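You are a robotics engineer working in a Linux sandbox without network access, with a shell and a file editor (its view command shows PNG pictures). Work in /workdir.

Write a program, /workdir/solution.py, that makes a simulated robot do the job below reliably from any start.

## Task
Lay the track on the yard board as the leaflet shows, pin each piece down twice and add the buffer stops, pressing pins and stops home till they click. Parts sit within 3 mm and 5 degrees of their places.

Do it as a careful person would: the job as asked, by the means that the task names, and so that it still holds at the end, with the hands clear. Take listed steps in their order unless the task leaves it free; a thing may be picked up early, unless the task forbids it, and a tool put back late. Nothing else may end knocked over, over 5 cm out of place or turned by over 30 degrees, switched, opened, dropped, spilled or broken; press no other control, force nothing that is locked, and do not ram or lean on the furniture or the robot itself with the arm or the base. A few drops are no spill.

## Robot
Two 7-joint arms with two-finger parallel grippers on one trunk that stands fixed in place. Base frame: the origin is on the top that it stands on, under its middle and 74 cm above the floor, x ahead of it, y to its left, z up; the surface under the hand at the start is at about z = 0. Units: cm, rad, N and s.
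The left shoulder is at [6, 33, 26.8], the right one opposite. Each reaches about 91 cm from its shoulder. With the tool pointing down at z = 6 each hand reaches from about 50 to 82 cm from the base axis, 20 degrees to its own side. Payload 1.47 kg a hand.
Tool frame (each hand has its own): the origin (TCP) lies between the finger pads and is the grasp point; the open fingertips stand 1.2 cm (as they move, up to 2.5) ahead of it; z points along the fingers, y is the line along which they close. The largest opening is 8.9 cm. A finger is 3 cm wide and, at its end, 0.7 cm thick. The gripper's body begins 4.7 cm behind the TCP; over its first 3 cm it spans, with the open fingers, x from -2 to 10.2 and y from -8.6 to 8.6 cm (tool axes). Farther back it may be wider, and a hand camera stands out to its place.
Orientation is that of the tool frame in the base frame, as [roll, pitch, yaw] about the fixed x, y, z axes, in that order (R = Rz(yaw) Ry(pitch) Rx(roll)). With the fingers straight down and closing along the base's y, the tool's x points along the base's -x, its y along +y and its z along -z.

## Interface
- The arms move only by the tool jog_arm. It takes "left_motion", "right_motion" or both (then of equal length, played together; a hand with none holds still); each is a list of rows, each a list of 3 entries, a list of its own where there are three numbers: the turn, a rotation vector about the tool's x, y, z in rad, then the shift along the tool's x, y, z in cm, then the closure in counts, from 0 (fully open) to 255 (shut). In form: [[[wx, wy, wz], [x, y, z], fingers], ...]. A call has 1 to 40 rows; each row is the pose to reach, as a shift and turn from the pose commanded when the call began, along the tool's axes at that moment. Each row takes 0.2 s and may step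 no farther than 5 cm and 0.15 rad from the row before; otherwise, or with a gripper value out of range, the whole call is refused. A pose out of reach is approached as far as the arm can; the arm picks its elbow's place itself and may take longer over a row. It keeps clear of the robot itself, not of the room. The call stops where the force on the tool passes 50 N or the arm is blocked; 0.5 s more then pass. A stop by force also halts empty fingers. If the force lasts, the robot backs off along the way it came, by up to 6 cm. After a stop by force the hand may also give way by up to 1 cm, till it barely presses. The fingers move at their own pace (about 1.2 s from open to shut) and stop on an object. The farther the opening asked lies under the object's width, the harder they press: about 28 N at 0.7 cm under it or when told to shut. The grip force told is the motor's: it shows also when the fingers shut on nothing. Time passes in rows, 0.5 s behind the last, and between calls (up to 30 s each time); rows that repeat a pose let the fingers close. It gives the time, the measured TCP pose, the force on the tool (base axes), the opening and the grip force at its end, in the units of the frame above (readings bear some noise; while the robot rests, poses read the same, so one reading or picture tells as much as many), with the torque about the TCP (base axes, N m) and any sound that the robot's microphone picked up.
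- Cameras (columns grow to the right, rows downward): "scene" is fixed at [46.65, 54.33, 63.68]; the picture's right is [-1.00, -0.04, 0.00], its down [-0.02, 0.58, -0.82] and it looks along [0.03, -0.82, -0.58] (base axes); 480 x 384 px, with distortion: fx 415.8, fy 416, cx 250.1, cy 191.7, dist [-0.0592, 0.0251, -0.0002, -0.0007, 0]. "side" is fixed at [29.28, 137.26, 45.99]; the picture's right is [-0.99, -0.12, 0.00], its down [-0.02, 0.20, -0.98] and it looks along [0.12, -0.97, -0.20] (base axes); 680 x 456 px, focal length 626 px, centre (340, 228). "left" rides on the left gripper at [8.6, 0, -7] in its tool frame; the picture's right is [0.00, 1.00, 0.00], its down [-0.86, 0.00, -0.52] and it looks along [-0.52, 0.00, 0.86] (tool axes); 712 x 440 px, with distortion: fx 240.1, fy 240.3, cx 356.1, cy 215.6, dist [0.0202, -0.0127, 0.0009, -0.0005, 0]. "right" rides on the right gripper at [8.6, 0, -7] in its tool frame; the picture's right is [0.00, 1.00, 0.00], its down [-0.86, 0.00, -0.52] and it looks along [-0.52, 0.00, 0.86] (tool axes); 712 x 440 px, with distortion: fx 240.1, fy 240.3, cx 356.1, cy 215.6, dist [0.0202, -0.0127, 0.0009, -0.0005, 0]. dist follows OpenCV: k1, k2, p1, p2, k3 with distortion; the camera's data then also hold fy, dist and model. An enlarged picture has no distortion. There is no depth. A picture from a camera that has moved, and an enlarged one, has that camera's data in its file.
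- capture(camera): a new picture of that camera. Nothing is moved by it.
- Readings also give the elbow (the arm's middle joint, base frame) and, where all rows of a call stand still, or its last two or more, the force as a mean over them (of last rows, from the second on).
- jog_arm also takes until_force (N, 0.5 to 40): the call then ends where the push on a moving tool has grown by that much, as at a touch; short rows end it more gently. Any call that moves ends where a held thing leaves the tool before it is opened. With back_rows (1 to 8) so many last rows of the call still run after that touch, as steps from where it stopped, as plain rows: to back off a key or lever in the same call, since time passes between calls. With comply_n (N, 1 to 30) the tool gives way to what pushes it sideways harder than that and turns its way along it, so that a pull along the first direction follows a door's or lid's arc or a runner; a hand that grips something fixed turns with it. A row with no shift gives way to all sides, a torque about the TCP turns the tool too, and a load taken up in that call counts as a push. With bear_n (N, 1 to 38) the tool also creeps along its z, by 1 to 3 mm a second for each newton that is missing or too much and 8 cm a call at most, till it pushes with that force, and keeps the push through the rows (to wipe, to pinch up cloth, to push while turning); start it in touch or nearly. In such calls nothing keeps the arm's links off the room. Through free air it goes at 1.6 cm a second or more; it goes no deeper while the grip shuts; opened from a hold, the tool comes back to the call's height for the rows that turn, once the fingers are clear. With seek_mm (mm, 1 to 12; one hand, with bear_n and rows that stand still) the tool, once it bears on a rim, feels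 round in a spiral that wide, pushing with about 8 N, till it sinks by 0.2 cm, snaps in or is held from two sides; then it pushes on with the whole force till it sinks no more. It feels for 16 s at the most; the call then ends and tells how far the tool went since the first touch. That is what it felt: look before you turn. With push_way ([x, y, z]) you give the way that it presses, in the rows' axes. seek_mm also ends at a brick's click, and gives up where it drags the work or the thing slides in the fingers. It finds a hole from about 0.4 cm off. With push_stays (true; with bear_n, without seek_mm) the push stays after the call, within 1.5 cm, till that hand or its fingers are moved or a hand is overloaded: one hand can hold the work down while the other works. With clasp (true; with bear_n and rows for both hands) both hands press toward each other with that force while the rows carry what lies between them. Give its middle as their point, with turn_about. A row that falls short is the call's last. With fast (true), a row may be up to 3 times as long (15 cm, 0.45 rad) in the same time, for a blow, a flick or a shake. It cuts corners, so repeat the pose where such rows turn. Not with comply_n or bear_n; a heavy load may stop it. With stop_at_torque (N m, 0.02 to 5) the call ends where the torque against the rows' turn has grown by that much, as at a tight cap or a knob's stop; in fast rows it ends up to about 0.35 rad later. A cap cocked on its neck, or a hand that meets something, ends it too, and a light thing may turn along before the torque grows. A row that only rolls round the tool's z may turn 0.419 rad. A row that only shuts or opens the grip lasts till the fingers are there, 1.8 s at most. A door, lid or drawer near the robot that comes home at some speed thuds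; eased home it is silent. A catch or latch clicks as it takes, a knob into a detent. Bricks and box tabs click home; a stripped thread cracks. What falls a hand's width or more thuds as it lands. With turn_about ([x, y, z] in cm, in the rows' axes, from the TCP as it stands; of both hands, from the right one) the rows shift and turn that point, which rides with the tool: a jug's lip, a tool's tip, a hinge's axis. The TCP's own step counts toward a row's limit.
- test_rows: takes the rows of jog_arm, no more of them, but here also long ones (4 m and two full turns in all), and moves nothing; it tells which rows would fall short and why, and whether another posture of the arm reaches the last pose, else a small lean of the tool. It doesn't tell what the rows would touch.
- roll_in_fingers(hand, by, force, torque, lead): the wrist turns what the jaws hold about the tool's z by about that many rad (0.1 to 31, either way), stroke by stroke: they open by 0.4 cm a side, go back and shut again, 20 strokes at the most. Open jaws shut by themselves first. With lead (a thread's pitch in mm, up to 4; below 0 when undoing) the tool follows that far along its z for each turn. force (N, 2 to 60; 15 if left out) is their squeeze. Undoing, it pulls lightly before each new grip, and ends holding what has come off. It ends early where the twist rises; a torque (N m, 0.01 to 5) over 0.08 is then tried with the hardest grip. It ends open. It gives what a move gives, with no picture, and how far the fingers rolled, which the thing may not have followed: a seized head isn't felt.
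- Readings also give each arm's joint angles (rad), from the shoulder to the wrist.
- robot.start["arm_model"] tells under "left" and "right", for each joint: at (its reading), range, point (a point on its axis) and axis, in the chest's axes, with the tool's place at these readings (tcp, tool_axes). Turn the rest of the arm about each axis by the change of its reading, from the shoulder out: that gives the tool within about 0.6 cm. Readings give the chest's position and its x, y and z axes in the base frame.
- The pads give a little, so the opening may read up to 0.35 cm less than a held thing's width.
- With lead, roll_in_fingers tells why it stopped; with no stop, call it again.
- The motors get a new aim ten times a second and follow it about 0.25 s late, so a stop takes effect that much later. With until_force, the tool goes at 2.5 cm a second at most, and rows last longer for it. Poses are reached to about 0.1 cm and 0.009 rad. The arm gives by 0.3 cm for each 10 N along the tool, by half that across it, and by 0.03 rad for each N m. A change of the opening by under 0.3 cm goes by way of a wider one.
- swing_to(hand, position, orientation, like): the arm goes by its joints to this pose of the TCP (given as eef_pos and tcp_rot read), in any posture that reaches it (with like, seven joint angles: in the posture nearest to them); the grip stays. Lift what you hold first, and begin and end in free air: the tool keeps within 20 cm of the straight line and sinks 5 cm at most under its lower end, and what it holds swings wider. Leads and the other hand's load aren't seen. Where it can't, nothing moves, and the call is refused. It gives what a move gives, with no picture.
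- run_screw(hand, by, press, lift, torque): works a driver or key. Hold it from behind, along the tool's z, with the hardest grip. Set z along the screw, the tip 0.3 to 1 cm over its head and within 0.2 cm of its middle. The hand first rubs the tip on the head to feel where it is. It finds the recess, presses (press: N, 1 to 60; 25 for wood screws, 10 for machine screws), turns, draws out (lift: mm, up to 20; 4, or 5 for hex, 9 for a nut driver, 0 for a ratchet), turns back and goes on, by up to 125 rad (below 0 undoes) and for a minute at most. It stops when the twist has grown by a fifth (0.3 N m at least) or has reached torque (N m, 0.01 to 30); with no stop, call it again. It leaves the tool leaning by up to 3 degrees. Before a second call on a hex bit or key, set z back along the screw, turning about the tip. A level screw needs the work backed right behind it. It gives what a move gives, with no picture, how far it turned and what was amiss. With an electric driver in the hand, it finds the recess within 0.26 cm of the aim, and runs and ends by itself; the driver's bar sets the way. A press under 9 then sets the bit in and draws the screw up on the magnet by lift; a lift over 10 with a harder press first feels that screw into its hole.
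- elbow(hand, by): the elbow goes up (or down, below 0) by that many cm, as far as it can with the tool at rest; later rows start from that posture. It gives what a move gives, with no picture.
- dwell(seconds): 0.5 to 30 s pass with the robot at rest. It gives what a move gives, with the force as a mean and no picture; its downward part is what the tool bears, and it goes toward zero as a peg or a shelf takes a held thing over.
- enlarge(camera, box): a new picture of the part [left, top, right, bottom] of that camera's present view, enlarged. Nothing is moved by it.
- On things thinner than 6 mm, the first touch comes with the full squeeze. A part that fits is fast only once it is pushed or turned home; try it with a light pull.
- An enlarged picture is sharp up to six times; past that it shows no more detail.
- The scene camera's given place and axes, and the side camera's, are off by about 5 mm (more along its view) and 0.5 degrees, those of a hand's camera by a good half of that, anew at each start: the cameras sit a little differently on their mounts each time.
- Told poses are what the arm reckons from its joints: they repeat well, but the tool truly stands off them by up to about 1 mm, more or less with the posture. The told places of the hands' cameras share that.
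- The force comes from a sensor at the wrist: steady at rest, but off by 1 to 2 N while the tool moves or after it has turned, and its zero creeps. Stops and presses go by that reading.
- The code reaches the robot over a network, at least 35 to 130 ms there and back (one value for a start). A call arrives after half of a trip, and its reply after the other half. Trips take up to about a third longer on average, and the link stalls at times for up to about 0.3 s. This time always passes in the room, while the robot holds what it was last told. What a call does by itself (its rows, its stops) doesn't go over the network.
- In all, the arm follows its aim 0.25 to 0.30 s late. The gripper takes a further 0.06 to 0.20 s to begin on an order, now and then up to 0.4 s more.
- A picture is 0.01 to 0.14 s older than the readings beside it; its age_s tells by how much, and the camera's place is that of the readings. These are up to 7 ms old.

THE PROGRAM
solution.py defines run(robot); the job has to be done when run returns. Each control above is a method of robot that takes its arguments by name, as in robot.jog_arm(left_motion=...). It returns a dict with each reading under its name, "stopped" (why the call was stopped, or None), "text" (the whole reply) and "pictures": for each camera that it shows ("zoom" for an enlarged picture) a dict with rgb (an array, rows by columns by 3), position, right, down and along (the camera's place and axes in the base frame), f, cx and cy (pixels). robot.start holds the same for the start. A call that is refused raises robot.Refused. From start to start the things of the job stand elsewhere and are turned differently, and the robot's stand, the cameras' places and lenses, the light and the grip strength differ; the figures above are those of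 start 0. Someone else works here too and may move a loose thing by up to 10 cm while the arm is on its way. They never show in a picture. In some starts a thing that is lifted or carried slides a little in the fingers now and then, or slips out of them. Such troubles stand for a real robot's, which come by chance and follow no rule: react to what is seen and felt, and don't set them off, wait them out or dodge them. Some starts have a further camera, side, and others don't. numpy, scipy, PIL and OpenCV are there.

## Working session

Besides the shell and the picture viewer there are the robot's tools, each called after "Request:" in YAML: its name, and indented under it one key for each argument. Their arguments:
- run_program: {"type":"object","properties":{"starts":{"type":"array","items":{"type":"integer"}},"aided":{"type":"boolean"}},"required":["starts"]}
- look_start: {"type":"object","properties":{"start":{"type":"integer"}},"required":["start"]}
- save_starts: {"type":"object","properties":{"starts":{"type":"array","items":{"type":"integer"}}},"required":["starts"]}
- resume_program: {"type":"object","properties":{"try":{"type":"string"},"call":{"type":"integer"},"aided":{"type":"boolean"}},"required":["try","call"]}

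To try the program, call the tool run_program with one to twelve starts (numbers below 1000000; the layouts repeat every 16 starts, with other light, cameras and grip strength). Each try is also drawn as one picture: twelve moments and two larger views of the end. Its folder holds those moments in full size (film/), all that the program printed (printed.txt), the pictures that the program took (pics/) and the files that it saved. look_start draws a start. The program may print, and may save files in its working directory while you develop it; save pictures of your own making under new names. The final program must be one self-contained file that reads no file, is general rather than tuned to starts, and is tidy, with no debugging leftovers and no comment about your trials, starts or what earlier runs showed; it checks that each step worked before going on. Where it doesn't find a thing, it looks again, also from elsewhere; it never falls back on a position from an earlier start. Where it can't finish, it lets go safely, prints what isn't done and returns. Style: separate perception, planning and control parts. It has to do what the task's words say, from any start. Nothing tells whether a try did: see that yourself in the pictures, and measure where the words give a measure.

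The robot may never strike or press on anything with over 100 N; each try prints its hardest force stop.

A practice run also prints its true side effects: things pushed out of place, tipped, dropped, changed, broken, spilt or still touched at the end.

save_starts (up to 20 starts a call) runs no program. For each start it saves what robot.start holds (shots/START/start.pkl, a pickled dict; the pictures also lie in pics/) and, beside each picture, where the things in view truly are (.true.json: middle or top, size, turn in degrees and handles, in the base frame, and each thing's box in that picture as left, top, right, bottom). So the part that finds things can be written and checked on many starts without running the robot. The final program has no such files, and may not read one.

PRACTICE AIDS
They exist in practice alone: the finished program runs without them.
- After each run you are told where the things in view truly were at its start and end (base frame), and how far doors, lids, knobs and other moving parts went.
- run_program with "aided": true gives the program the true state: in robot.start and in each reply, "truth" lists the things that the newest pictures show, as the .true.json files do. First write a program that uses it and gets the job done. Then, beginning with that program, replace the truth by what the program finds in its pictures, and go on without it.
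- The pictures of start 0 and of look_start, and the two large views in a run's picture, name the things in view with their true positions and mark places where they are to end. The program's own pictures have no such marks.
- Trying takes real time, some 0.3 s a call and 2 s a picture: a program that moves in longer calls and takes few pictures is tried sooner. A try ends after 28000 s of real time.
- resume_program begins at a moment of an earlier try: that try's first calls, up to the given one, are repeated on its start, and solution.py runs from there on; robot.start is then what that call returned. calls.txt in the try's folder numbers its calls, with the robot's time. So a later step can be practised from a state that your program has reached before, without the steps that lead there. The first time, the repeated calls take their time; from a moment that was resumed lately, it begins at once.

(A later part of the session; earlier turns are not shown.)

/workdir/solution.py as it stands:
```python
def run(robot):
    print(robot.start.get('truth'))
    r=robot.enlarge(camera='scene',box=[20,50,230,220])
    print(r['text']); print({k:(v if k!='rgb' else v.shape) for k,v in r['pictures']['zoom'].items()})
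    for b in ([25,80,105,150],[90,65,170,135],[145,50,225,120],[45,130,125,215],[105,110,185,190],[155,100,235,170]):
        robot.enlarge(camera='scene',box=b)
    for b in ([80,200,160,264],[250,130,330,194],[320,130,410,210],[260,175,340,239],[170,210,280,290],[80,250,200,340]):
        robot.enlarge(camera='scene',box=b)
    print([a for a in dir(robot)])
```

Request:
run_program:
  starts: [12]
  aided: true

```text
start 12: the program ran to its end; ended at 1 s after 13 calls; force stops 0; side effects: none; picture: runs/002_start12/film.png
truly, at the start (base frame, cm): yard board middle [47.4, -41.7, 1.6], turned 135.0 degrees; ballasted track point middle [51.8, -20.9, 1.8], turned 135.0 degrees; ballasted straight track middle [85.4, -48.5, 1.8], turned 131.0 degrees; ballasted straight track middle [72.7, -33.8, 1.8], turned 131.0 degrees; ballasted curved track middle [67.4, -38.4, 1.8], turned 131.0 degrees; ballasted straight track middle [80.2, -53.1, 1.8], turned 131.0 degrees; push pin middle [47.6, -2.1, 0.6], turned 67.0 degrees; push pin middle [45.7, 0.1, 0.6], turned -64.0 degrees; push pin middle [49.5, -28.1, 1.2], turned 53.0 degrees; push pin middle [30.2, -4.3, 2.5], turned 18.0 degrees; push pin middle [21.1, -4.6, 0.6], turned -48.0 degrees; push pin middle [24.7, 6.1, 0.6], turned -10.0 degrees; push pin middle [48.3, -24.7, 1.2], turned -31.0 degrees; push pin middle [36.6, -13.9, 2.5], turned -117.0 degrees; push pin middle [39.1, -0.5, 1.5], turned 135.0 degrees; push pin middle [39.9, -3.4, 1.2], turned -11.0 degrees
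truly, at the end (base frame, cm): yard board middle [47.4, -41.7, 1.6], turned 135.0 degrees; ballasted track point middle [51.8, -20.9, 1.8], turned 135.0 degrees; ballasted straight track middle [85.4, -48.5, 1.8], turned 131.0 degrees; ballasted straight track middle [72.7, -33.8, 1.8], turned 131.0 degrees; ballasted curved track middle [67.4, -38.4, 1.8], turned 131.0 degrees; ballasted straight track middle [80.2, -53.1, 1.8], turned 131.0 degrees; push pin middle [47.6, -2.1, 0.6], turned 67.0 degrees; push pin middle [45.7, 0.1, 0.6], turned -64.0 degrees; push pin middle [49.5, -28.1, 1.2], turned 53.0 degrees; push pin middle [30.2, -4.3, 2.5], turned 18.0 degrees; push pin middle [21.1, -4.6, 0.6], turned -48.0 degrees; push pin middle [24.7, 6.1, 0.6], turned -10.0 degrees; push pin middle [48.3, -24.7, 1.2], turned -31.0 degrees; push pin middle [36.6, -13.9, 2.5], turned -117.0 degrees; push pin middle [39.1, -0.5, 1.5], turned 135.0 degrees; push pin middle [39.9, -3.4, 1.2], turned -11.0 degrees
0, 'foot_top_z': [1.3, 2.4]}, {'name': 'ballasted straight track', 'centre': [72.7, -33.8, 1.8], 'size': [16.7, 3.3, 1.1], 'yaw': 131.0, 'tilt': 0, 'foot_top_z': [1.3, 2.4]}, {'name': 'ballasted curved track', 'centre': [67.4, -38.4, 1.8], 'size': [17.7, 4.1, 1.1], 'yaw': 131.0, 'tilt': 0, 'foot_top_z': [1.3, 2.4]}, {'name': 'ballasted straight track', 'centre': [80.2, -53.1, 1.8], 'size': [16.7, 3.3, 1.1], 'yaw': 131.0, 'tilt': 0, 'foot_top_z': [1.3, 2.4]}, {'name': 'push pin', 'centre': [47.6, -2.1, 0.6], 'size': [1.2, 1.2, 3.2], 'yaw': 67.0, 'tilt': 90, 'foot_top_z': [0.0, 1.2]}, {'name': 'push pin', 'centre': [45.7, 0.1, 0.6], 'size': [1.2, 1.2, 3.2], 'yaw': -64.0, 'tilt': 90, 'foot_top_z': [-0.2, 1.3]}, {'name': 'push pin', 'centre': [49.5, -28.1, 1.2], 'size':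 [1.2, 1.2, 3.2], 'yaw': 53.0, 'tilt': 90, 'foot_top_z': [0.4, 1.9]}, {'name': 'push pin', 'centre': [30.2, -4.3, 2.5], 'size': [1.2, 1.2, 3.2], 'yaw': 18.0, 'tilt': 0, 'foot_top_z': [0.9, 4.1]}, {'name': 'push pin', 'centre': [21.1, -4.6, 0.6], 'size': [1.2, 1.2, 3.2], 'yaw': -48.0, 'tilt': 90, 'foot_top_z': [0.0, 1.2]}, {'name': 'push pin', 'centre': [24.7, 6.1, 0.6], 'size': [1.2, 1.2, 3.2], 'yaw': -10.0, 'tilt': 90, 'foot_top_z': [0.0, 1.2]}, {'name': 'push pin', 'centre': [48.3, -24.7, 1.2], 'size': [1.2, 1.2, 3.2], 'yaw': -31.0, 'tilt': 90, 'foot_top_z': [0.4, 1.9]}, {'name': 'push pin', 'centre': [36.6, -13.9, 2.5], 'size': [1.2, 1.2, 3.2], 'yaw': -117.0, 'tilt': 0, 'foot_top_z': [0.9, 4.1]}, {'name': 'push pin', 'centre': [39.1, -0.5, 1.5], 'size': [1.2, 1.2, 3.2], 'yaw': 135.0, 'tilt': 90, 'foot_top_z': [0.7, 2.3]}, {'name': 'push pin', 'centre': [39.9, -3.4, 1.2], 'size': [1.2, 1.2, 3.2], 'yaw': -11.0, 'tilt': 90, 'foot_top_z': [0.4, 1.9]}]
2.22 times; it has an f, cx and cy of its own
{'position': array([132.54, -23.4 ,  69.49]), 'right': array([-0.1218,  0.9926,  0.    ]), 'down': array([ 0.6282,  0.0771, -0.7742]), 'along': array([-0.7684, -0.0943, -0.6329]), 'f': 984.4, 'cx': 522.3, 'cy': 320.2, 'age_s': 0.048, 'rgb': (384, 480, 3)}
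['Refused', '__class__', '__delattr__', '__dict__', '__dir__', '__doc__', '__eq__', '__firstlineno__', '__format__', '__ge__', '__getattr__', '__getattribute__', '__getstate__', '__gt__', '__hash__', '__init__', '__init_subclass__', '__le__', '__lt__', '__module__', '__ne__', '__new__', '__reduce__', '__reduce_ex__', '__repr__', '__setattr__', '__sizeof__', '__static_attributes__', '__str__', '__subclasshook__', '__weakref__', '_answer', '_n', 'start']
```

```bash
cd /workdir; ls runs/002_start12 runs/002_start12/pics; cat runs/002_start12/calls.txt | head -5; cat > mont.py <<'E'
import sys
from PIL import Image
out=sys.argv[1]; n=int(sys.argv[2]); fs=sys.argv[3:]
sc=1
if fs[0].startswith('s='): sc=float(fs[0][2:]); fs=fs[1:]
ims=[Image.open(f) for f in fs]
ims=[i.resize((int(i.width*sc),int(i.height*sc)),Image.LANCZOS) for i in ims]
w=max(i.width for i in ims);h=max(i.height for i in ims)
M=Image.new('RGB',(w*n,h*((len(ims)+n-1)//n)))
for k,i in enumerate(ims): M.paste(i,((k%n)*w,(k//n)*h))
M.save(out)
E
python3 mont.py v/a.png 3 $(ls runs/002_start12/pics/*zoom*.png | sed -n 2,7p);python3 mont.py v/b.png 3 $(ls runs/002_start12/pics/*zoom*.png | sed -n 8,13p)
```

```text
runs/002_start12:
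calls.txt
film
film.png
pics
printed.txt
solution.py

runs/002_start12/pics:
000_left.json
000_left.png
000_right.json
000_right.png
000_scene.json
000_scene.png
000_side.json
000_side.png
001_zoom.json
001_zoom.png
002_zoom.json
002_zoom.png
003_zoom.json
003_zoom.png
004_zoom.json
004_zoom.png
005_zoom.json
005_zoom.png
006_zoom.json
006_zoom.png
007_zoom.json
007_zoom.png
008_zoom.json
008_zoom.png
009_zoom.json
009_zoom.png
010_zoom.json
010_zoom.png
011_zoom.json
011_zoom.png
012_zoom.json
012_zoom.png
013_zoom.json
013_zoom.png
1 0.1 s enlarge
2 0.1 s enlarge
3 0.2 s enlarge
4 0.3 s enlarge
5 0.4 s enlarge
```

View /workdir/v/a.png

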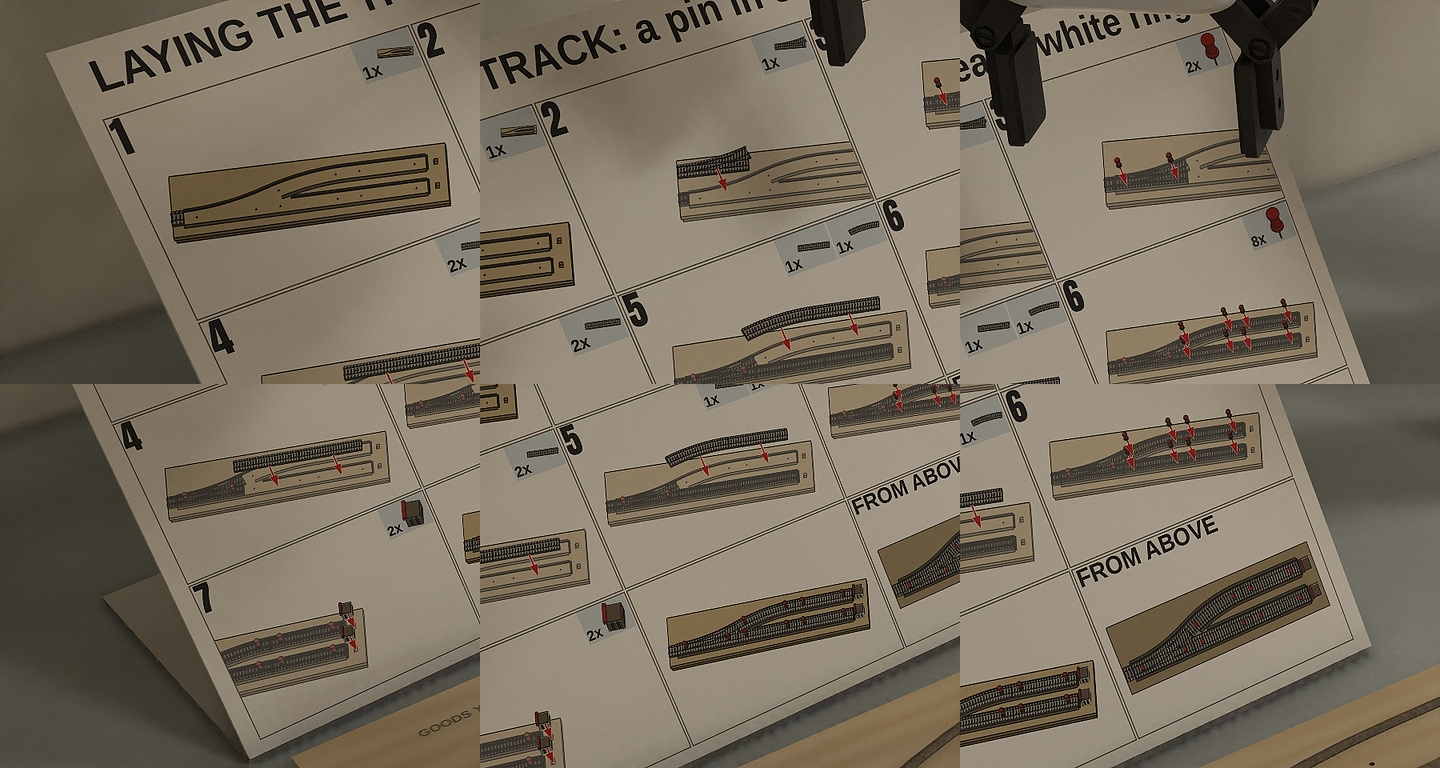

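View /workdir/v/b.png

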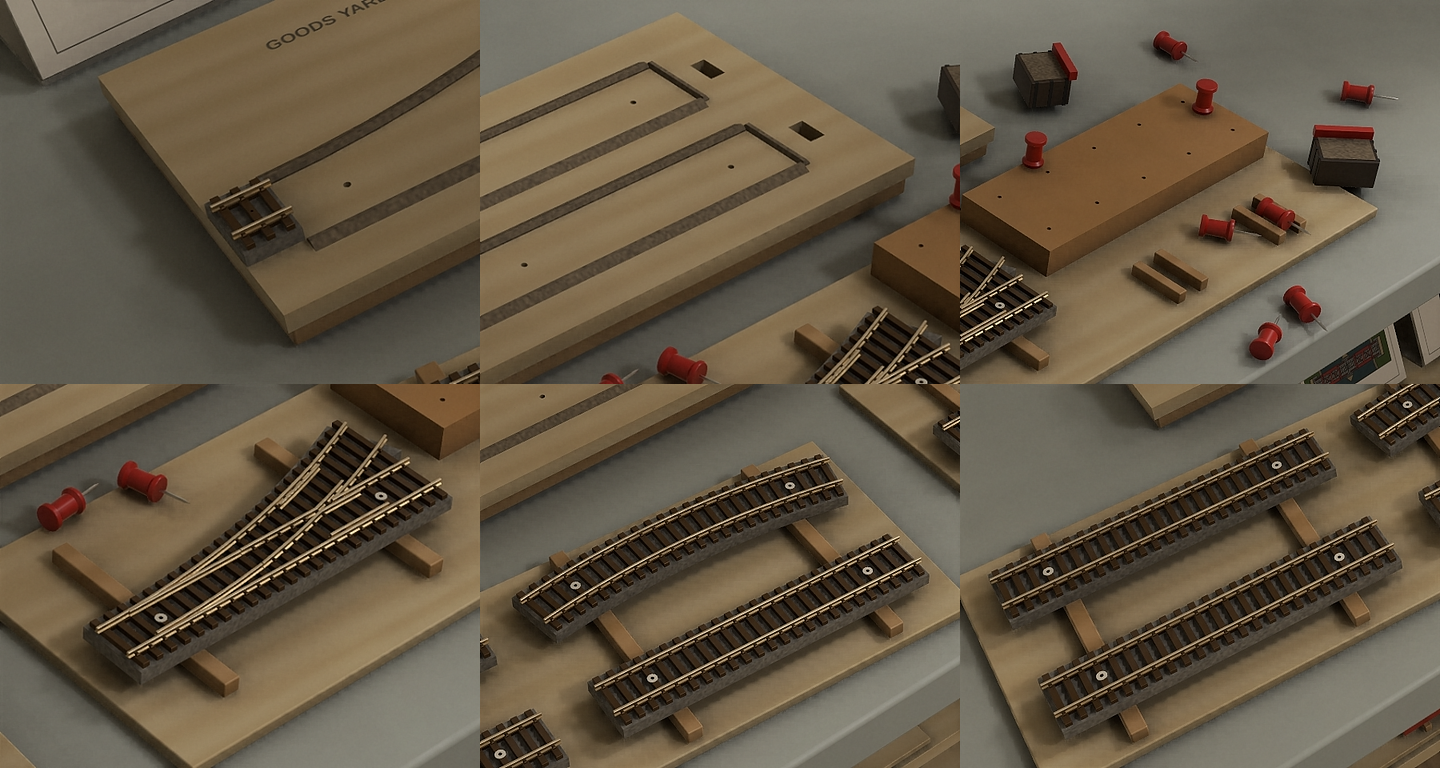

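Request:
look_start:
  start: 15

```text
time: 0.0
left_eef_pos: [38.9, -4.58, 31.8]
left_tcp_rot: [3.141, 0.0, -3.14]
left_force: [0.0, 0.0, 0.0]
left_torque: [0.0, 0.0, 0.0]
left_grip_width: 8.88
left_grip_force: 0.1
left_joint angles: [0.742, 0.07, 0.115, 1.702, -0.009, 1.372, -2.283]
left_elbow: [10.9, 27.69, 55.71]
right_eef_pos: [39.02, -44.44, 30.97]
right_tcp_rot: [3.141, -0.001, -3.14]
right_force: [0.0, 0.0, 0.0]
right_torque: [0.0, 0.0, 0.0]
right_grip_width: 8.88
right_grip_force: 0.1
right_joint angles: [-1.005, -0.527, 0.525, 2.224, 0.258, 1.391, 2.553]
right_elbow: [2.4, -22.51, 54.39]
chest position: [-0.02, 0.0, 26.8]
chest axes: [[1.0, 0.0004, 0.0], [-0.0004, 1.0, 0.0], [0.0, 0.0, 1.0]]
pictures: runs/003_start15/pics/000_scene.png, runs/003_start15/pics/000_right.png, runs/003_start15/pics/000_left.png, runs/003_start15/pics/000_side.png
```

View /workdir/runs/002_start12/film.png

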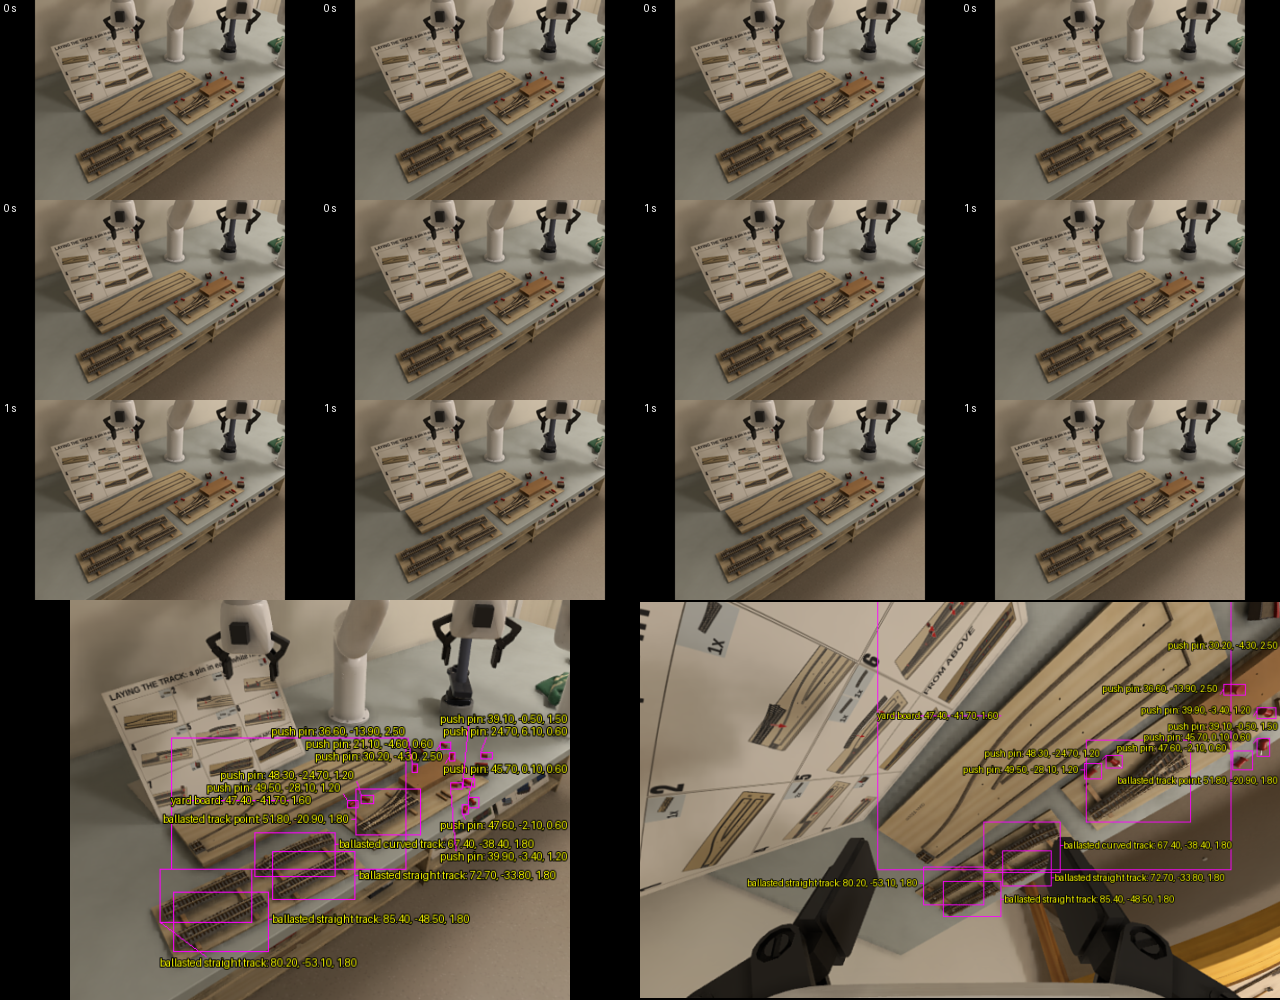

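```bash
cd /workdir; mkdir -p src exp; cat > exp/base.py <<'E'
import numpy as np, cv2, time, pickle
from scipy.spatial.transform import Rotation as Rot
np.set_printoptions(precision=3,suppress=True,linewidth=160)
def rv(v): return Rot.from_rotvec(v).as_matrix()
def logr(R): return Rot.from_matrix(R).as_rotvec()
def unit(v): v=np.asarray(v,float); return v/np.linalg.norm(v)
def down(yaw,tilt=0):
    "tool x (camera side) toward yaw deg; tilt>0: fingers point toward camera side"
    a=np.radians(yaw); x=np.array([np.cos(a),np.sin(a),0]); z=np.array([0,0,-1.]); R=np.c_[x,np.cross(z,x),z]
    return R@rv([0,np.radians(tilt),0])
class B:
    def __init__(s,robot):
        s.r=robot; s.last=robot.start; s.g={h:(0 if robot.start[h+'_grip_width']>8 else 255 if robot.start[h+'_grip_force']>5 else int(255*(1-robot.start[h+'_grip_width']/8.9))) for h in('left','right')}
    def pose(s,h): return np.array(s.last[h+'_eef_pos']),Rot.from_euler('xyz',s.last[h+'_tcp_rot']).as_matrix()
    def move(s,h,p=None,R=None,g=None,step=4,**k):
        p0,R0=s.pose(h); p=p0 if p is None else np.array(p,float); R=R0 if R is None else R
        if g is not None: s.g[h]=g
        d=R0.T@(p-p0); w=logr(R0.T@R)
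        n=int(max(1,np.ceil(np.linalg.norm(d)/step),np.ceil(np.linalg.norm(w)/.14)))
        n=min(n,40)
        rows=[[(w*i/n).tolist(),(d*i/n).tolist(),s.g[h]] for i in range(1,n+1)]
        t=time.time()
        s.last=s.r.jog_arm(**{h+'_motion':rows},**k)
        q,Q=s.pose(h)
        print(h,'t',s.last['time'],'pos',q,'err',q-p,np.degrees(logr(R.T@Q)),'F',s.last[h+'_force'],'w',s.last[h+'_grip_width'],s.last[h+'_grip_force'],s.last['stopped'],[l for l in s.last['text'].split('\n') if not l.startswith(('left_','right_','time','chest'))],'%.1fs'%(time.time()-t))
        return s.last
    def zoom(s,cam,P,half):
        if cam in('left','right'):
            p,R=s.pose(cam); c=s.r.start['pictures'].get(cam) or dict(f=240,cx=356,cy=218)
            pos=p+R@[8.6,0,-7]; A=R@np.array([[0,1,0],[-.8556,0,-.5177],[-.5177,0,.8556]]).T; W,H=712,440
        else:
            c=s.r.start['pictures'][cam]; pos=c['position']; A=np.c_[c['right'],c['down'],c['along']]; H,W=c['rgb'].shape[:2]
        v=A.T@(np.array(P)-pos); u=c['cx']+c['f']*v[0]/v[2]; w=c['cy']+c['f']*v[1]/v[2]
        hh=half*c['f']/v[2]; hw=hh*W/H
        u=np.clip(u,hw,W-hw); w=np.clip(w,hh,H-hh)
        return s.r.enlarge(camera=cam,box=[int(u-hw),int(w-hh),int(u+hw),int(w+hh)])['pictures']['zoom']
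E
cat > exp/e1.py <<'E'
def run(robot):
    b=B(robot)
    r=b.move('left',[30,25,25])
    print(r['text'],r.keys(),r['pictures'].keys())
    b.move('right',[48,-40,28],down(135,20))
    for t in (-20,-7,7,20):
        c=np.array([47.4,-41.7,3.2])+t*np.array([-.7071,.7071,0])
        R=down(135,31.2)
        b.move('right',c+[0,0,20]-R@[8.6,0,-7],R)
        t0=time.time()
        robot.capture(camera='right'); print(time.time()-t0)
        b.zoom('right',c,9)
    for c in ([51.8,-20.9,2],[70,-36,2],[36,-7,2]):
        R=down(135,31.2)
        b.move('right',np.array(c)+[0,0,20]-R@[8.6,0,-7],R)
        robot.capture(camera='right')
        b.zoom('right',c,10)
    # look at the left fingers
    b.move('right',[40,-12,22],down(-90,-40))
    for g in (0,100,150,200,220,240,255):
        b.move('left',[40,5,14],down(180),g=g)
        if g in (0,220): b.zoom('right',[40,5,17],7)
    b.move('left',[40,5,14],down(90),g=220)
    b.zoom('right',[40,5,17],7)
    robot.capture(camera='right')
    robot.capture(camera='left')
E
cat exp/base.py exp/e1.py > solution.py
```

```text
(no output)
```

Request:
run_program:
  starts: [12]
  aided: true

```text
start 12: the program ran to its end; ended at 36 s after 37 calls; force stops 0; side effects: none; picture: runs/004_start12/film.png
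truly, at the start (base frame, cm): yard board middle [47.4, -41.7, 1.6], turned 135.0 degrees; ballasted track point middle [51.8, -20.9, 1.8], turned 135.0 degrees; ballasted straight track middle [85.4, -48.5, 1.8], turned 131.0 degrees; ballasted straight track middle [72.7, -33.8, 1.8], turned 131.0 degrees; ballasted curved track middle [67.4, -38.4, 1.8], turned 131.0 degrees; ballasted straight track middle [80.2, -53.1, 1.8], turned 131.0 degrees; push pin middle [47.6, -2.1, 0.6], turned 67.0 degrees; push pin middle [45.7, 0.1, 0.6], turned -64.0 degrees; push pin middle [49.5, -28.1, 1.2], turned 53.0 degrees; push pin middle [30.2, -4.3, 2.5], turned 18.0 degrees; push pin middle [21.1, -4.6, 0.6], turned -48.0 degrees; push pin middle [24.7, 6.1, 0.6], turned -10.0 degrees; push pin middle [48.3, -24.7, 1.2], turned -31.0 degrees; push pin middle [36.6, -13.9, 2.5], turned -117.0 degrees; push pin middle [39.1, -0.5, 1.5], turned 135.0 degrees; push pin middle [39.9, -3.4, 1.2], turned -11.0 degrees
truly, at the end (base frame, cm): yard board middle [47.4, -41.7, 1.6], turned 135.0 degrees; ballasted track point middle [51.8, -20.9, 1.8], turned 135.0 degrees; ballasted straight track middle [85.4, -48.5, 1.8], turned 131.0 degrees; ballasted straight track middle [72.7, -33.8, 1.8], turned 131.0 degrees; ballasted curved track middle [67.4, -38.4, 1.8], turned 131.0 degrees; ballasted straight track middle [80.2, -53.1, 1.8], turned 131.0 degrees; push pin middle [47.6, -2.1, 0.6], turned 67.0 degrees; push pin middle [45.7, 0.1, 0.6], turned -64.0 degrees; push pin middle [49.5, -28.1, 1.2], turned 53.0 degrees; push pin middle [30.2, -4.3, 2.5], turned 18.0 degrees; push pin middle [21.1, -4.6, 0.6], turned -48.0 degrees; push pin middle [24.7, 6.1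, 0.6], turned -10.0 degrees; push pin middle [48.3, -24.7, 1.2], turned -31.0 degrees; push pin middle [36.6, -13.9, 2.5], turned -117.0 degrees; push pin middle [39.1, -0.5, 1.5], turned 135.0 degrees; push pin middle [39.9, -3.4, 1.2], turned -11.0 degrees
d 0.0 rad)', "right joints allow a turn about the tool's z of: [0.0, -6.109]"] 1.2s
right t 14.0 pos [ 48.68 -25.82  11.89] err [-23.957  12.817   0.333] [ 0.469  0.426 -0.431] F [1.8, -1.4, -0.4] w 8.87 0.0 None ['right hand out of reach, approached as far as the arm can: row 1 (row 1: joint 7 at its end (1 is at the shoulder); short by 3.6 cm and 0.0 rad)', "right joints allow a turn about the tool's z of: [0.0, -6.109]"] 0.7s
right t 15.0 pos [ 48.06 -25.08  11.9 ] err [  9.423 -15.443   0.343] [ 0.469  0.426 -0.431] F [1.9, -1.5, -0.4] w 8.87 0.0 None ['right hand out of reach, approached as far as the arm can: row 1 (row 1: joint 7 at its end (1 is at the shoulder); short by 2.9 cm and 0.0 rad)', "right joints allow a turn about the tool's z of: [0.0, -6.109]"] 0.7s
right t 19.3 pos [ 39.95 -12.03  21.9 ] err [-0.05 -0.03 -0.1 ] [ 0.14  -0.107 -0.079] F [-0.2, 3.8, 3.8] w 8.87 0.1 None ["right joints allow a turn about the tool's z of: [2.094, -2.443]"] 3.4s
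left t 22.1 pos [39.98  5.04 13.98] err [-0.02  0.04 -0.02] [ 0.034 -0.    -0.091] F [0.0, 0.0, 0.1] w 8.87 0.1 None ["left joints allow a turn about the tool's z of: [0.524, -5.411]"] 2.8s
left t 23.5 pos [39.98  5.03 14.09] err [-0.02  0.03  0.09] [ 0.034 -0.    -0.091] F [-0.2, 0.1, -0.2] w 5.41 0.1 None ["left joints allow a turn about the tool's z of: [0.524, -5.411]"] 1.1s
left t 25.6 pos [39.96  4.93 13.84] err [-0.04 -0.07 -0.16] [ 0.034 -0.    -0.091] F [0.0, 0.1, 0.1] w 3.67 0.2 None ["left joints allow a turn about the tool's z of: [0.524, -5.411]"] 1.8s
left t 26.9 pos [40.06  4.99 14.06] err [ 0.06 -0.01  0.06] [-0.023 -0.     0.378] F [-0.1, 0.0, 0.0] w 1.87 0.1 None ["left joints allow a turn about the tool's z of: [0.524, -5.411]"] 1.9s
left t 27.7 pos [39.93  4.96 14.05] err [-0.07 -0.04  0.05] [-0.023  0.    -0.149] F [-0.1, 0.1, -0.1] w 1.19 0.0 None ["left joints allow a turn about the tool's z of: [0.524, -5.411]"] 0.6s
left t 29.1 pos [40.07  5.06 13.93] err [ 0.07  0.06 -0.07] [-0.023  0.    -0.149] F [-0.2, 0.2, -0.2] w 0.61 0.0 None ["left joints allow a turn about the tool's z of: [0.524, -5.411]"] 1.3s
left t 30.4 pos [39.95  4.94 14.05] err [-0.05 -0.06  0.05] [0.023 0.    0.378] F [0.0, 0.1, -0.1] w 0.0 23.0 None ["left joints allow a turn about the tool's z of: [0.524, -5.411]"] 1.1s
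left t 35.3 pos [40.04  5.05 14.01] err [0.04 0.05 0.01] [ 0.311 -0.465 -2.302] F [-0.2, 0.2, -0.5] w 1.19 0.0 None ["left joints allow a turn about the tool's z of: [0.0, -6.109]"] 4.2s
```

```bash
cd /workdir; d=$(ls -d runs/* | tail -1); cat $d/printed.txt | cut -c1-220; ls $d/pics | grep png
```

```text
left t 3.2 pos [30.08 24.99 25.05] err [ 0.08 -0.01  0.05] [0. 0. 0.] F [0.1, 0.0, -0.2] w 8.87 0.0 None ["left joints allow a turn about the tool's z of: [1.745, -5.76]"] 3.2s
time: 3.2
left_eef_pos: [30.08, 24.99, 25.05]
left_tcp_rot: [-3.141, 0.0, -3.14]
left_force: [0.1, 0.0, -0.2]
left_torque: [-0.01, 0.01, 0.0]
left_grip_width: 8.87
left_grip_force: 0.0
left_joint angles: [0.602, -0.82, -0.216, 2.625, -0.162, 1.328, -2.648]
left_elbow: [-8.1, 44.09, 50.59]
right_eef_pos: [42.46, -51.33, 28.8]
right_tcp_rot: [3.141, 0.0, -3.14]
right_force: [0.1, -0.1, 0.0]
right_torque: [0.02, 0.01, -0.01]
right_grip_width: 8.87
right_grip_force: 0.0
right_joint angles: [-1.393, -0.36, 0.803, 2.108, 0.265, 1.299, 2.443]
right_elbow: [8.5, -25.51, 55.5]
left joints allow a turn about the tool's z of: [1.745, -5.76]
chest position: [-0.0, -0.02, 26.79]
chest axes: [[1.0, 0.0, 0.0], [0.0, 1.0, 0.0], [0.0, 0.0, 1.0]] dict_keys(['stopped', 'text', 'time', 'left_eef_pos', 'left_tcp_rot', 'left_force', 'left_torque', 'left_grip_width', 'left_grip_force', 'left_joint angles'
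right t 5.2 pos [ 48.   -40.04  27.93] err [ 0.   -0.04 -0.07] [ 0.202 -0.004  0.01 ] F [1.3, -2.2, -0.8] w 8.87 0.0 None ["right joints allow a turn about the tool's z of: [0.349, -6.283]"] 2.1s
right t 7.2 pos [ 58.77 -52.29  17.77] err [-5.409  6.189  5.013] [-0.186 -3.984 -0.252] F [1.8, -1.7, -0.4] w 8.87 0.0 None ['right hand out of reach, approached as far as the arm can: row 6 (row 6: joint 1, 7 at its en
1.210801124572754
right t 8.4 pos [ 54.93 -49.32  12.84] err [-0.057 -0.033  0.083] [-0.031 -0.088  0.108] F [2.0, -1.4, -0.4] w 8.87 0.1 None ["right joints allow a turn about the tool's z of: [0.0, -6.109]"] 0.9s
0.9899568557739258
right t 9.9 pos [ 45.04 -39.39  12.73] err [-0.048 -0.002 -0.027] [-0.042 -0.203  0.108] F [2.1, -1.6, -0.3] w 8.87 0.1 None ["right joints allow a turn about the tool's z of: [0.349, -6.283]"] 1.4s
1.0416488647460938
right t 11.5 pos [ 35.92 -30.2   12.86] err [ 0.025 -0.005  0.103] [0.028 0.427 0.009] F [2.1, -1.3, -0.4] w 8.87 0.1 None ["right joints allow a turn about the tool's z of: [0.349, -6.283]"] 1.6s
1.3251216411590576
right t 13.1 pos [ 48.45 -25.69  12.  ] err [-5.987 -2.153  0.443] [0.315 0.485 0.008] F [1.8, -1.5, -0.5] w 8.87 0.1 None ['right hand out of reach, approached as far as the arm can: row 4 (row 4: joint 7 at its end (1 
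right t 14.0 pos [ 48.68 -25.82  11.89] err [-23.957  12.817   0.333] [ 0.469  0.426 -0.431] F [1.8, -1.4, -0.4] w 8.87 0.0 None ['right hand out of reach, approached as far as the arm can: row 1 (row 1: joint 7 at its e
right t 15.0 pos [ 48.06 -25.08  11.9 ] err [  9.423 -15.443   0.343] [ 0.469  0.426 -0.431] F [1.9, -1.5, -0.4] w 8.87 0.0 None ['right hand out of reach, approached as far as the arm can: row 1 (row 1: joint 7 at its e
right t 19.3 pos [ 39.95 -12.03  21.9 ] err [-0.05 -0.03 -0.1 ] [ 0.14  -0.107 -0.079] F [-0.2, 3.8, 3.8] w 8.87 0.1 None ["right joints allow a turn about the tool's z of: [2.094, -2.443]"] 3.4s
left t 22.1 pos [39.98  5.04 13.98] err [-0.02  0.04 -0.02] [ 0.034 -0.    -0.091] F [0.0, 0.0, 0.1] w 8.87 0.1 None ["left joints allow a turn about the tool's z of: [0.524, -5.411]"] 2.8s
left t 23.5 pos [39.98  5.03 14.09] err [-0.02  0.03  0.09] [ 0.034 -0.    -0.091] F [-0.2, 0.1, -0.2] w 5.41 0.1 None ["left joints allow a turn about the tool's z of: [0.524, -5.411]"] 1.1s
left t 25.6 pos [39.96  4.93 13.84] err [-0.04 -0.07 -0.16] [ 0.034 -0.    -0.091] F [0.0, 0.1, 0.1] w 3.67 0.2 None ["left joints allow a turn about the tool's z of: [0.524, -5.411]"] 1.8s
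left t 26.9 pos [40.06  4.99 14.06] err [ 0.06 -0.01  0.06] [-0.023 -0.     0.378] F [-0.1, 0.0, 0.0] w 1.87 0.1 None ["left joints allow a turn about the tool's z of: [0.524, -5.411]"] 1.9s
left t 27.7 pos [39.93  4.96 14.05] err [-0.07 -0.04  0.05] [-0.023  0.    -0.149] F [-0.1, 0.1, -0.1] w 1.19 0.0 None ["left joints allow a turn about the tool's z of: [0.524, -5.411]"] 0.6s
left t 29.1 pos [40.07  5.06 13.93] err [ 0.07  0.06 -0.07] [-0.023  0.    -0.149] F [-0.2, 0.2, -0.2] w 0.61 0.0 None ["left joints allow a turn about the tool's z of: [0.524, -5.411]"] 1.3s
left t 30.4 pos [39.95  4.94 14.05] err [-0.05 -0.06  0.05] [0.023 0.    0.378] F [0.0, 0.1, -0.1] w 0.0 23.0 None ["left joints allow a turn about the tool's z of: [0.524, -5.411]"] 1.1s
left t 35.3 pos [40.04  5.05 14.01] err [0.04 0.05 0.01] [ 0.311 -0.465 -2.302] F [-0.2, 0.2, -0.5] w 1.19 0.0 None ["left joints allow a turn about the tool's z of: [0.0, -6.109]"] 4.2s
000_left.png
000_right.png
000_scene.png
000_side.png
005_right.png
006_zoom.png
008_right.png
009_zoom.png
011_right.png
012_zoom.png
015_right.png
016_zoom.png
018_right.png
019_zoom.png
021_right.png
022_zoom.png
024_right.png
025_zoom.png
029_zoom.png
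035_zoom.png
040_zoom.png
041_right.png
042_left.png
```

```bash
cd /workdir; d=runs/004_start12/pics; python3 mont.py v/a.png 2 $d/006_zoom.png $d/009_zoom.png $d/016_zoom.png $d/018_right.png;  python3 mont.py v/b.png 2 $d/029_zoom.png $d/035_zoom.png $d/040_zoom.png $d/041_right.png $d/042_left.png
```

```text
(no output)
```

View /workdir/v/a.png

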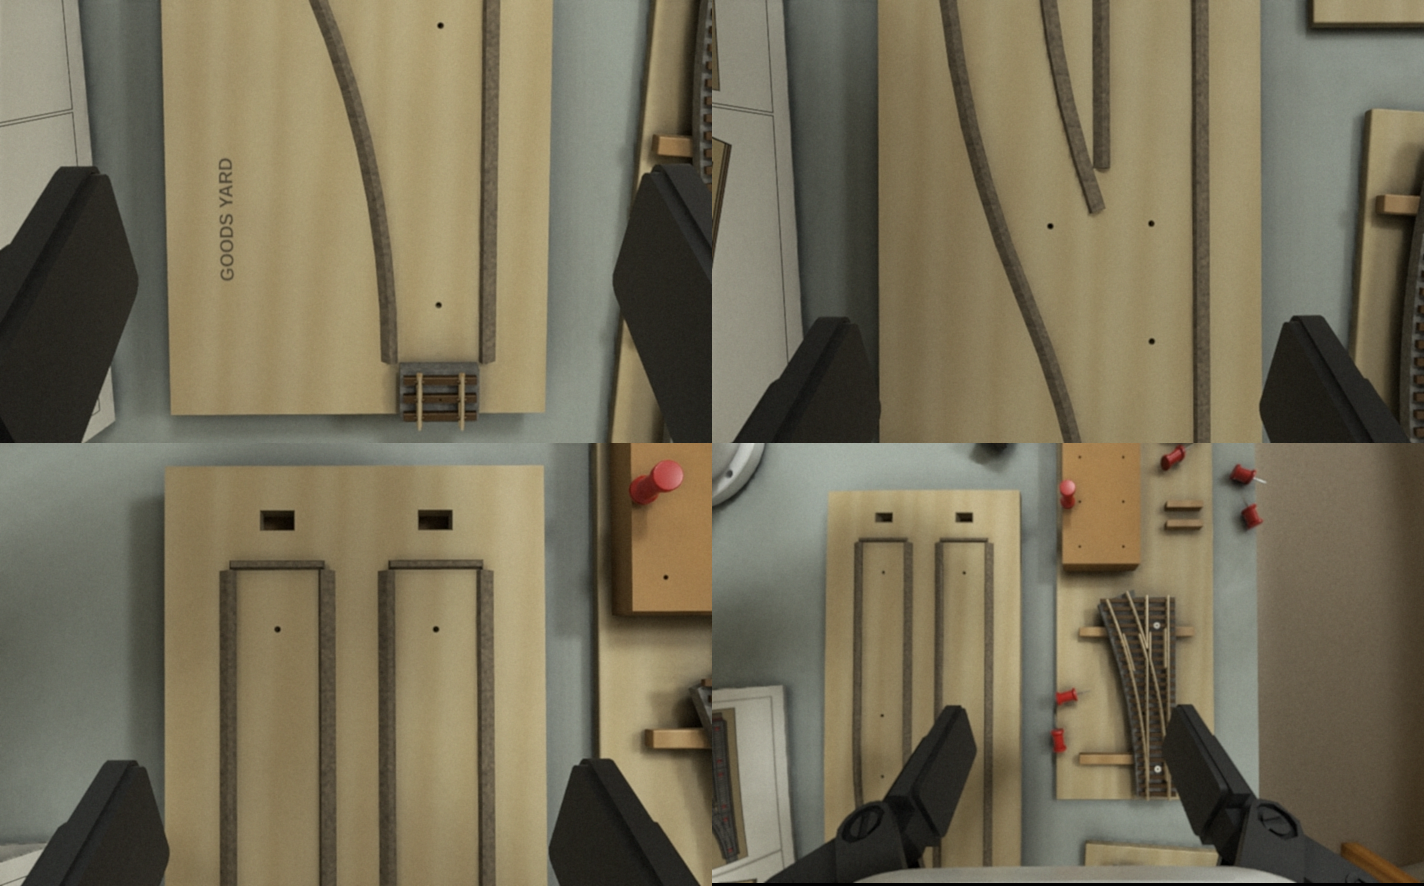

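View /workdir/v/b.png

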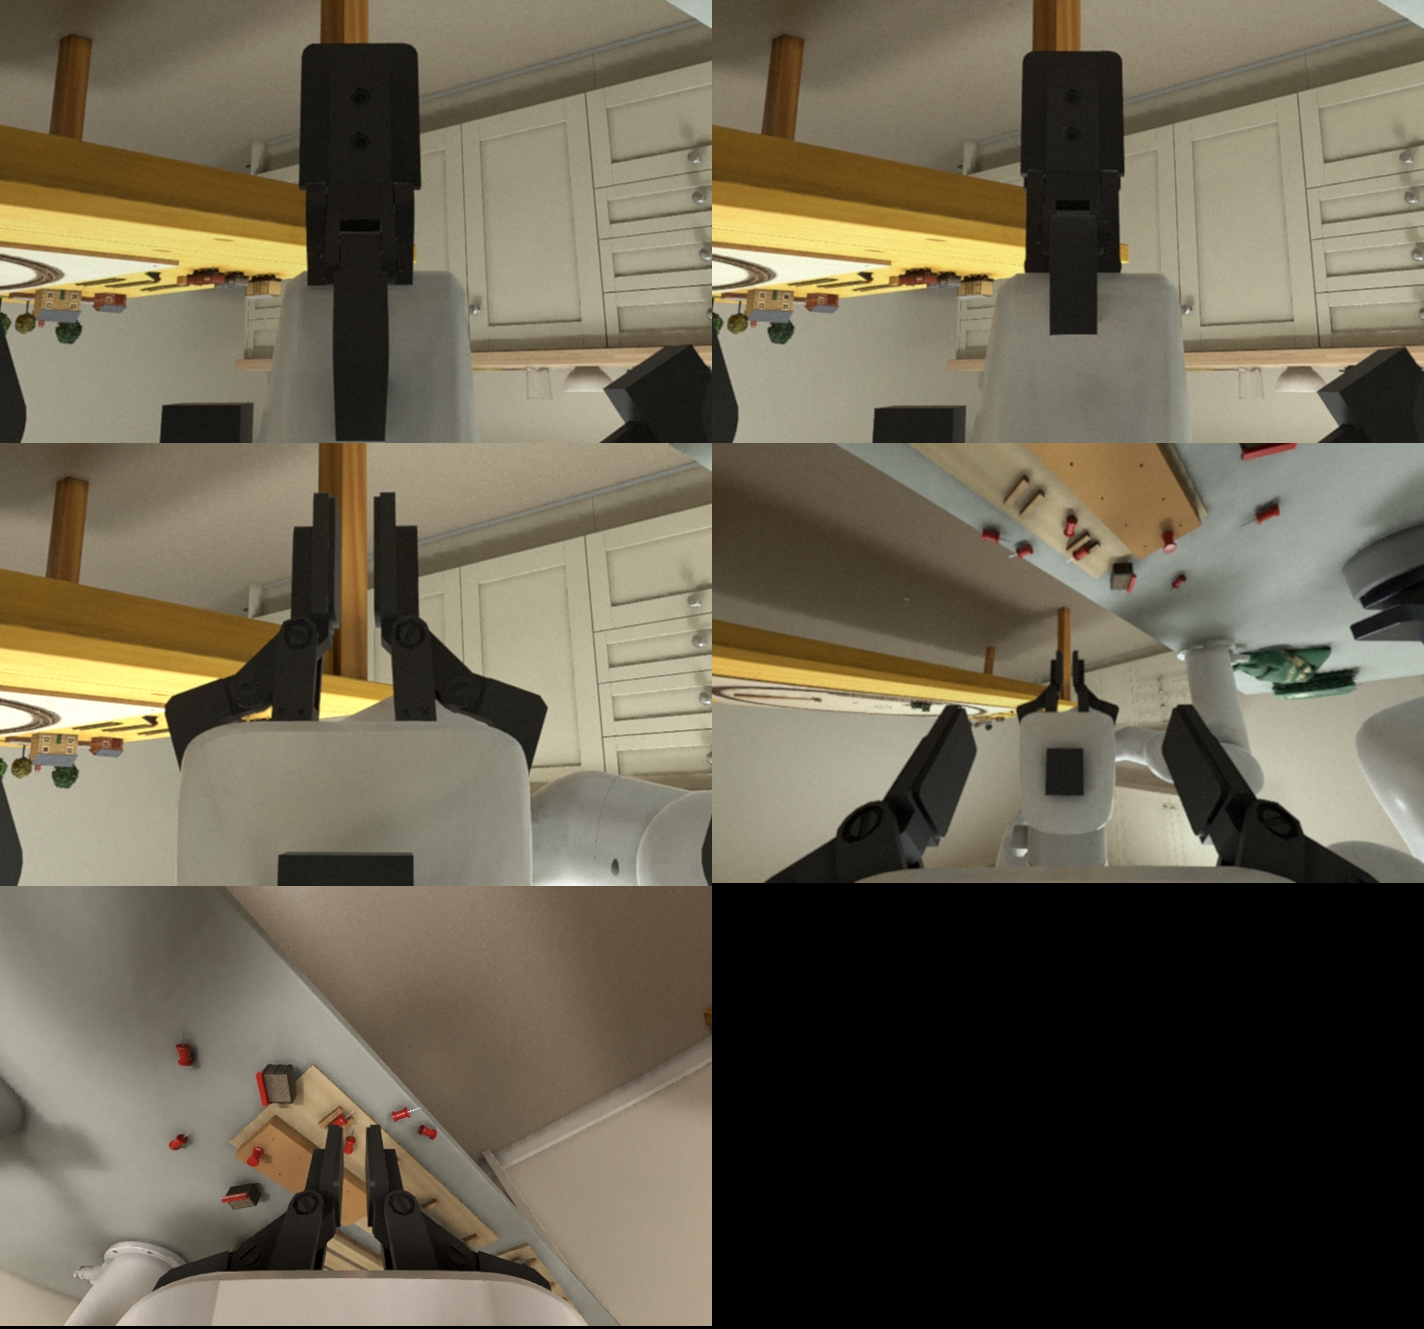

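Request:
save_starts:
  starts: [16,31,44,100,1005]

```text
shots/16: start.pkl, pics/000_scene.true.json, pics/000_right.true.json, pics/000_left.true.json, pics/000_side.true.json
shots/31: start.pkl, pics/000_scene.true.json, pics/000_right.true.json, pics/000_left.true.json, pics/000_side.true.json
shots/44: start.pkl, pics/000_scene.true.json, pics/000_right.true.json, pics/000_left.true.json, pics/000_side.true.json
shots/100: start.pkl, pics/000_scene.true.json, pics/000_right.true.json, pics/000_left.true.json, pics/000_side.true.json
shots/1005: start.pkl, pics/000_scene.true.json, pics/000_right.true.json, pics/000_left.true.json, pics/000_side.true.json
```

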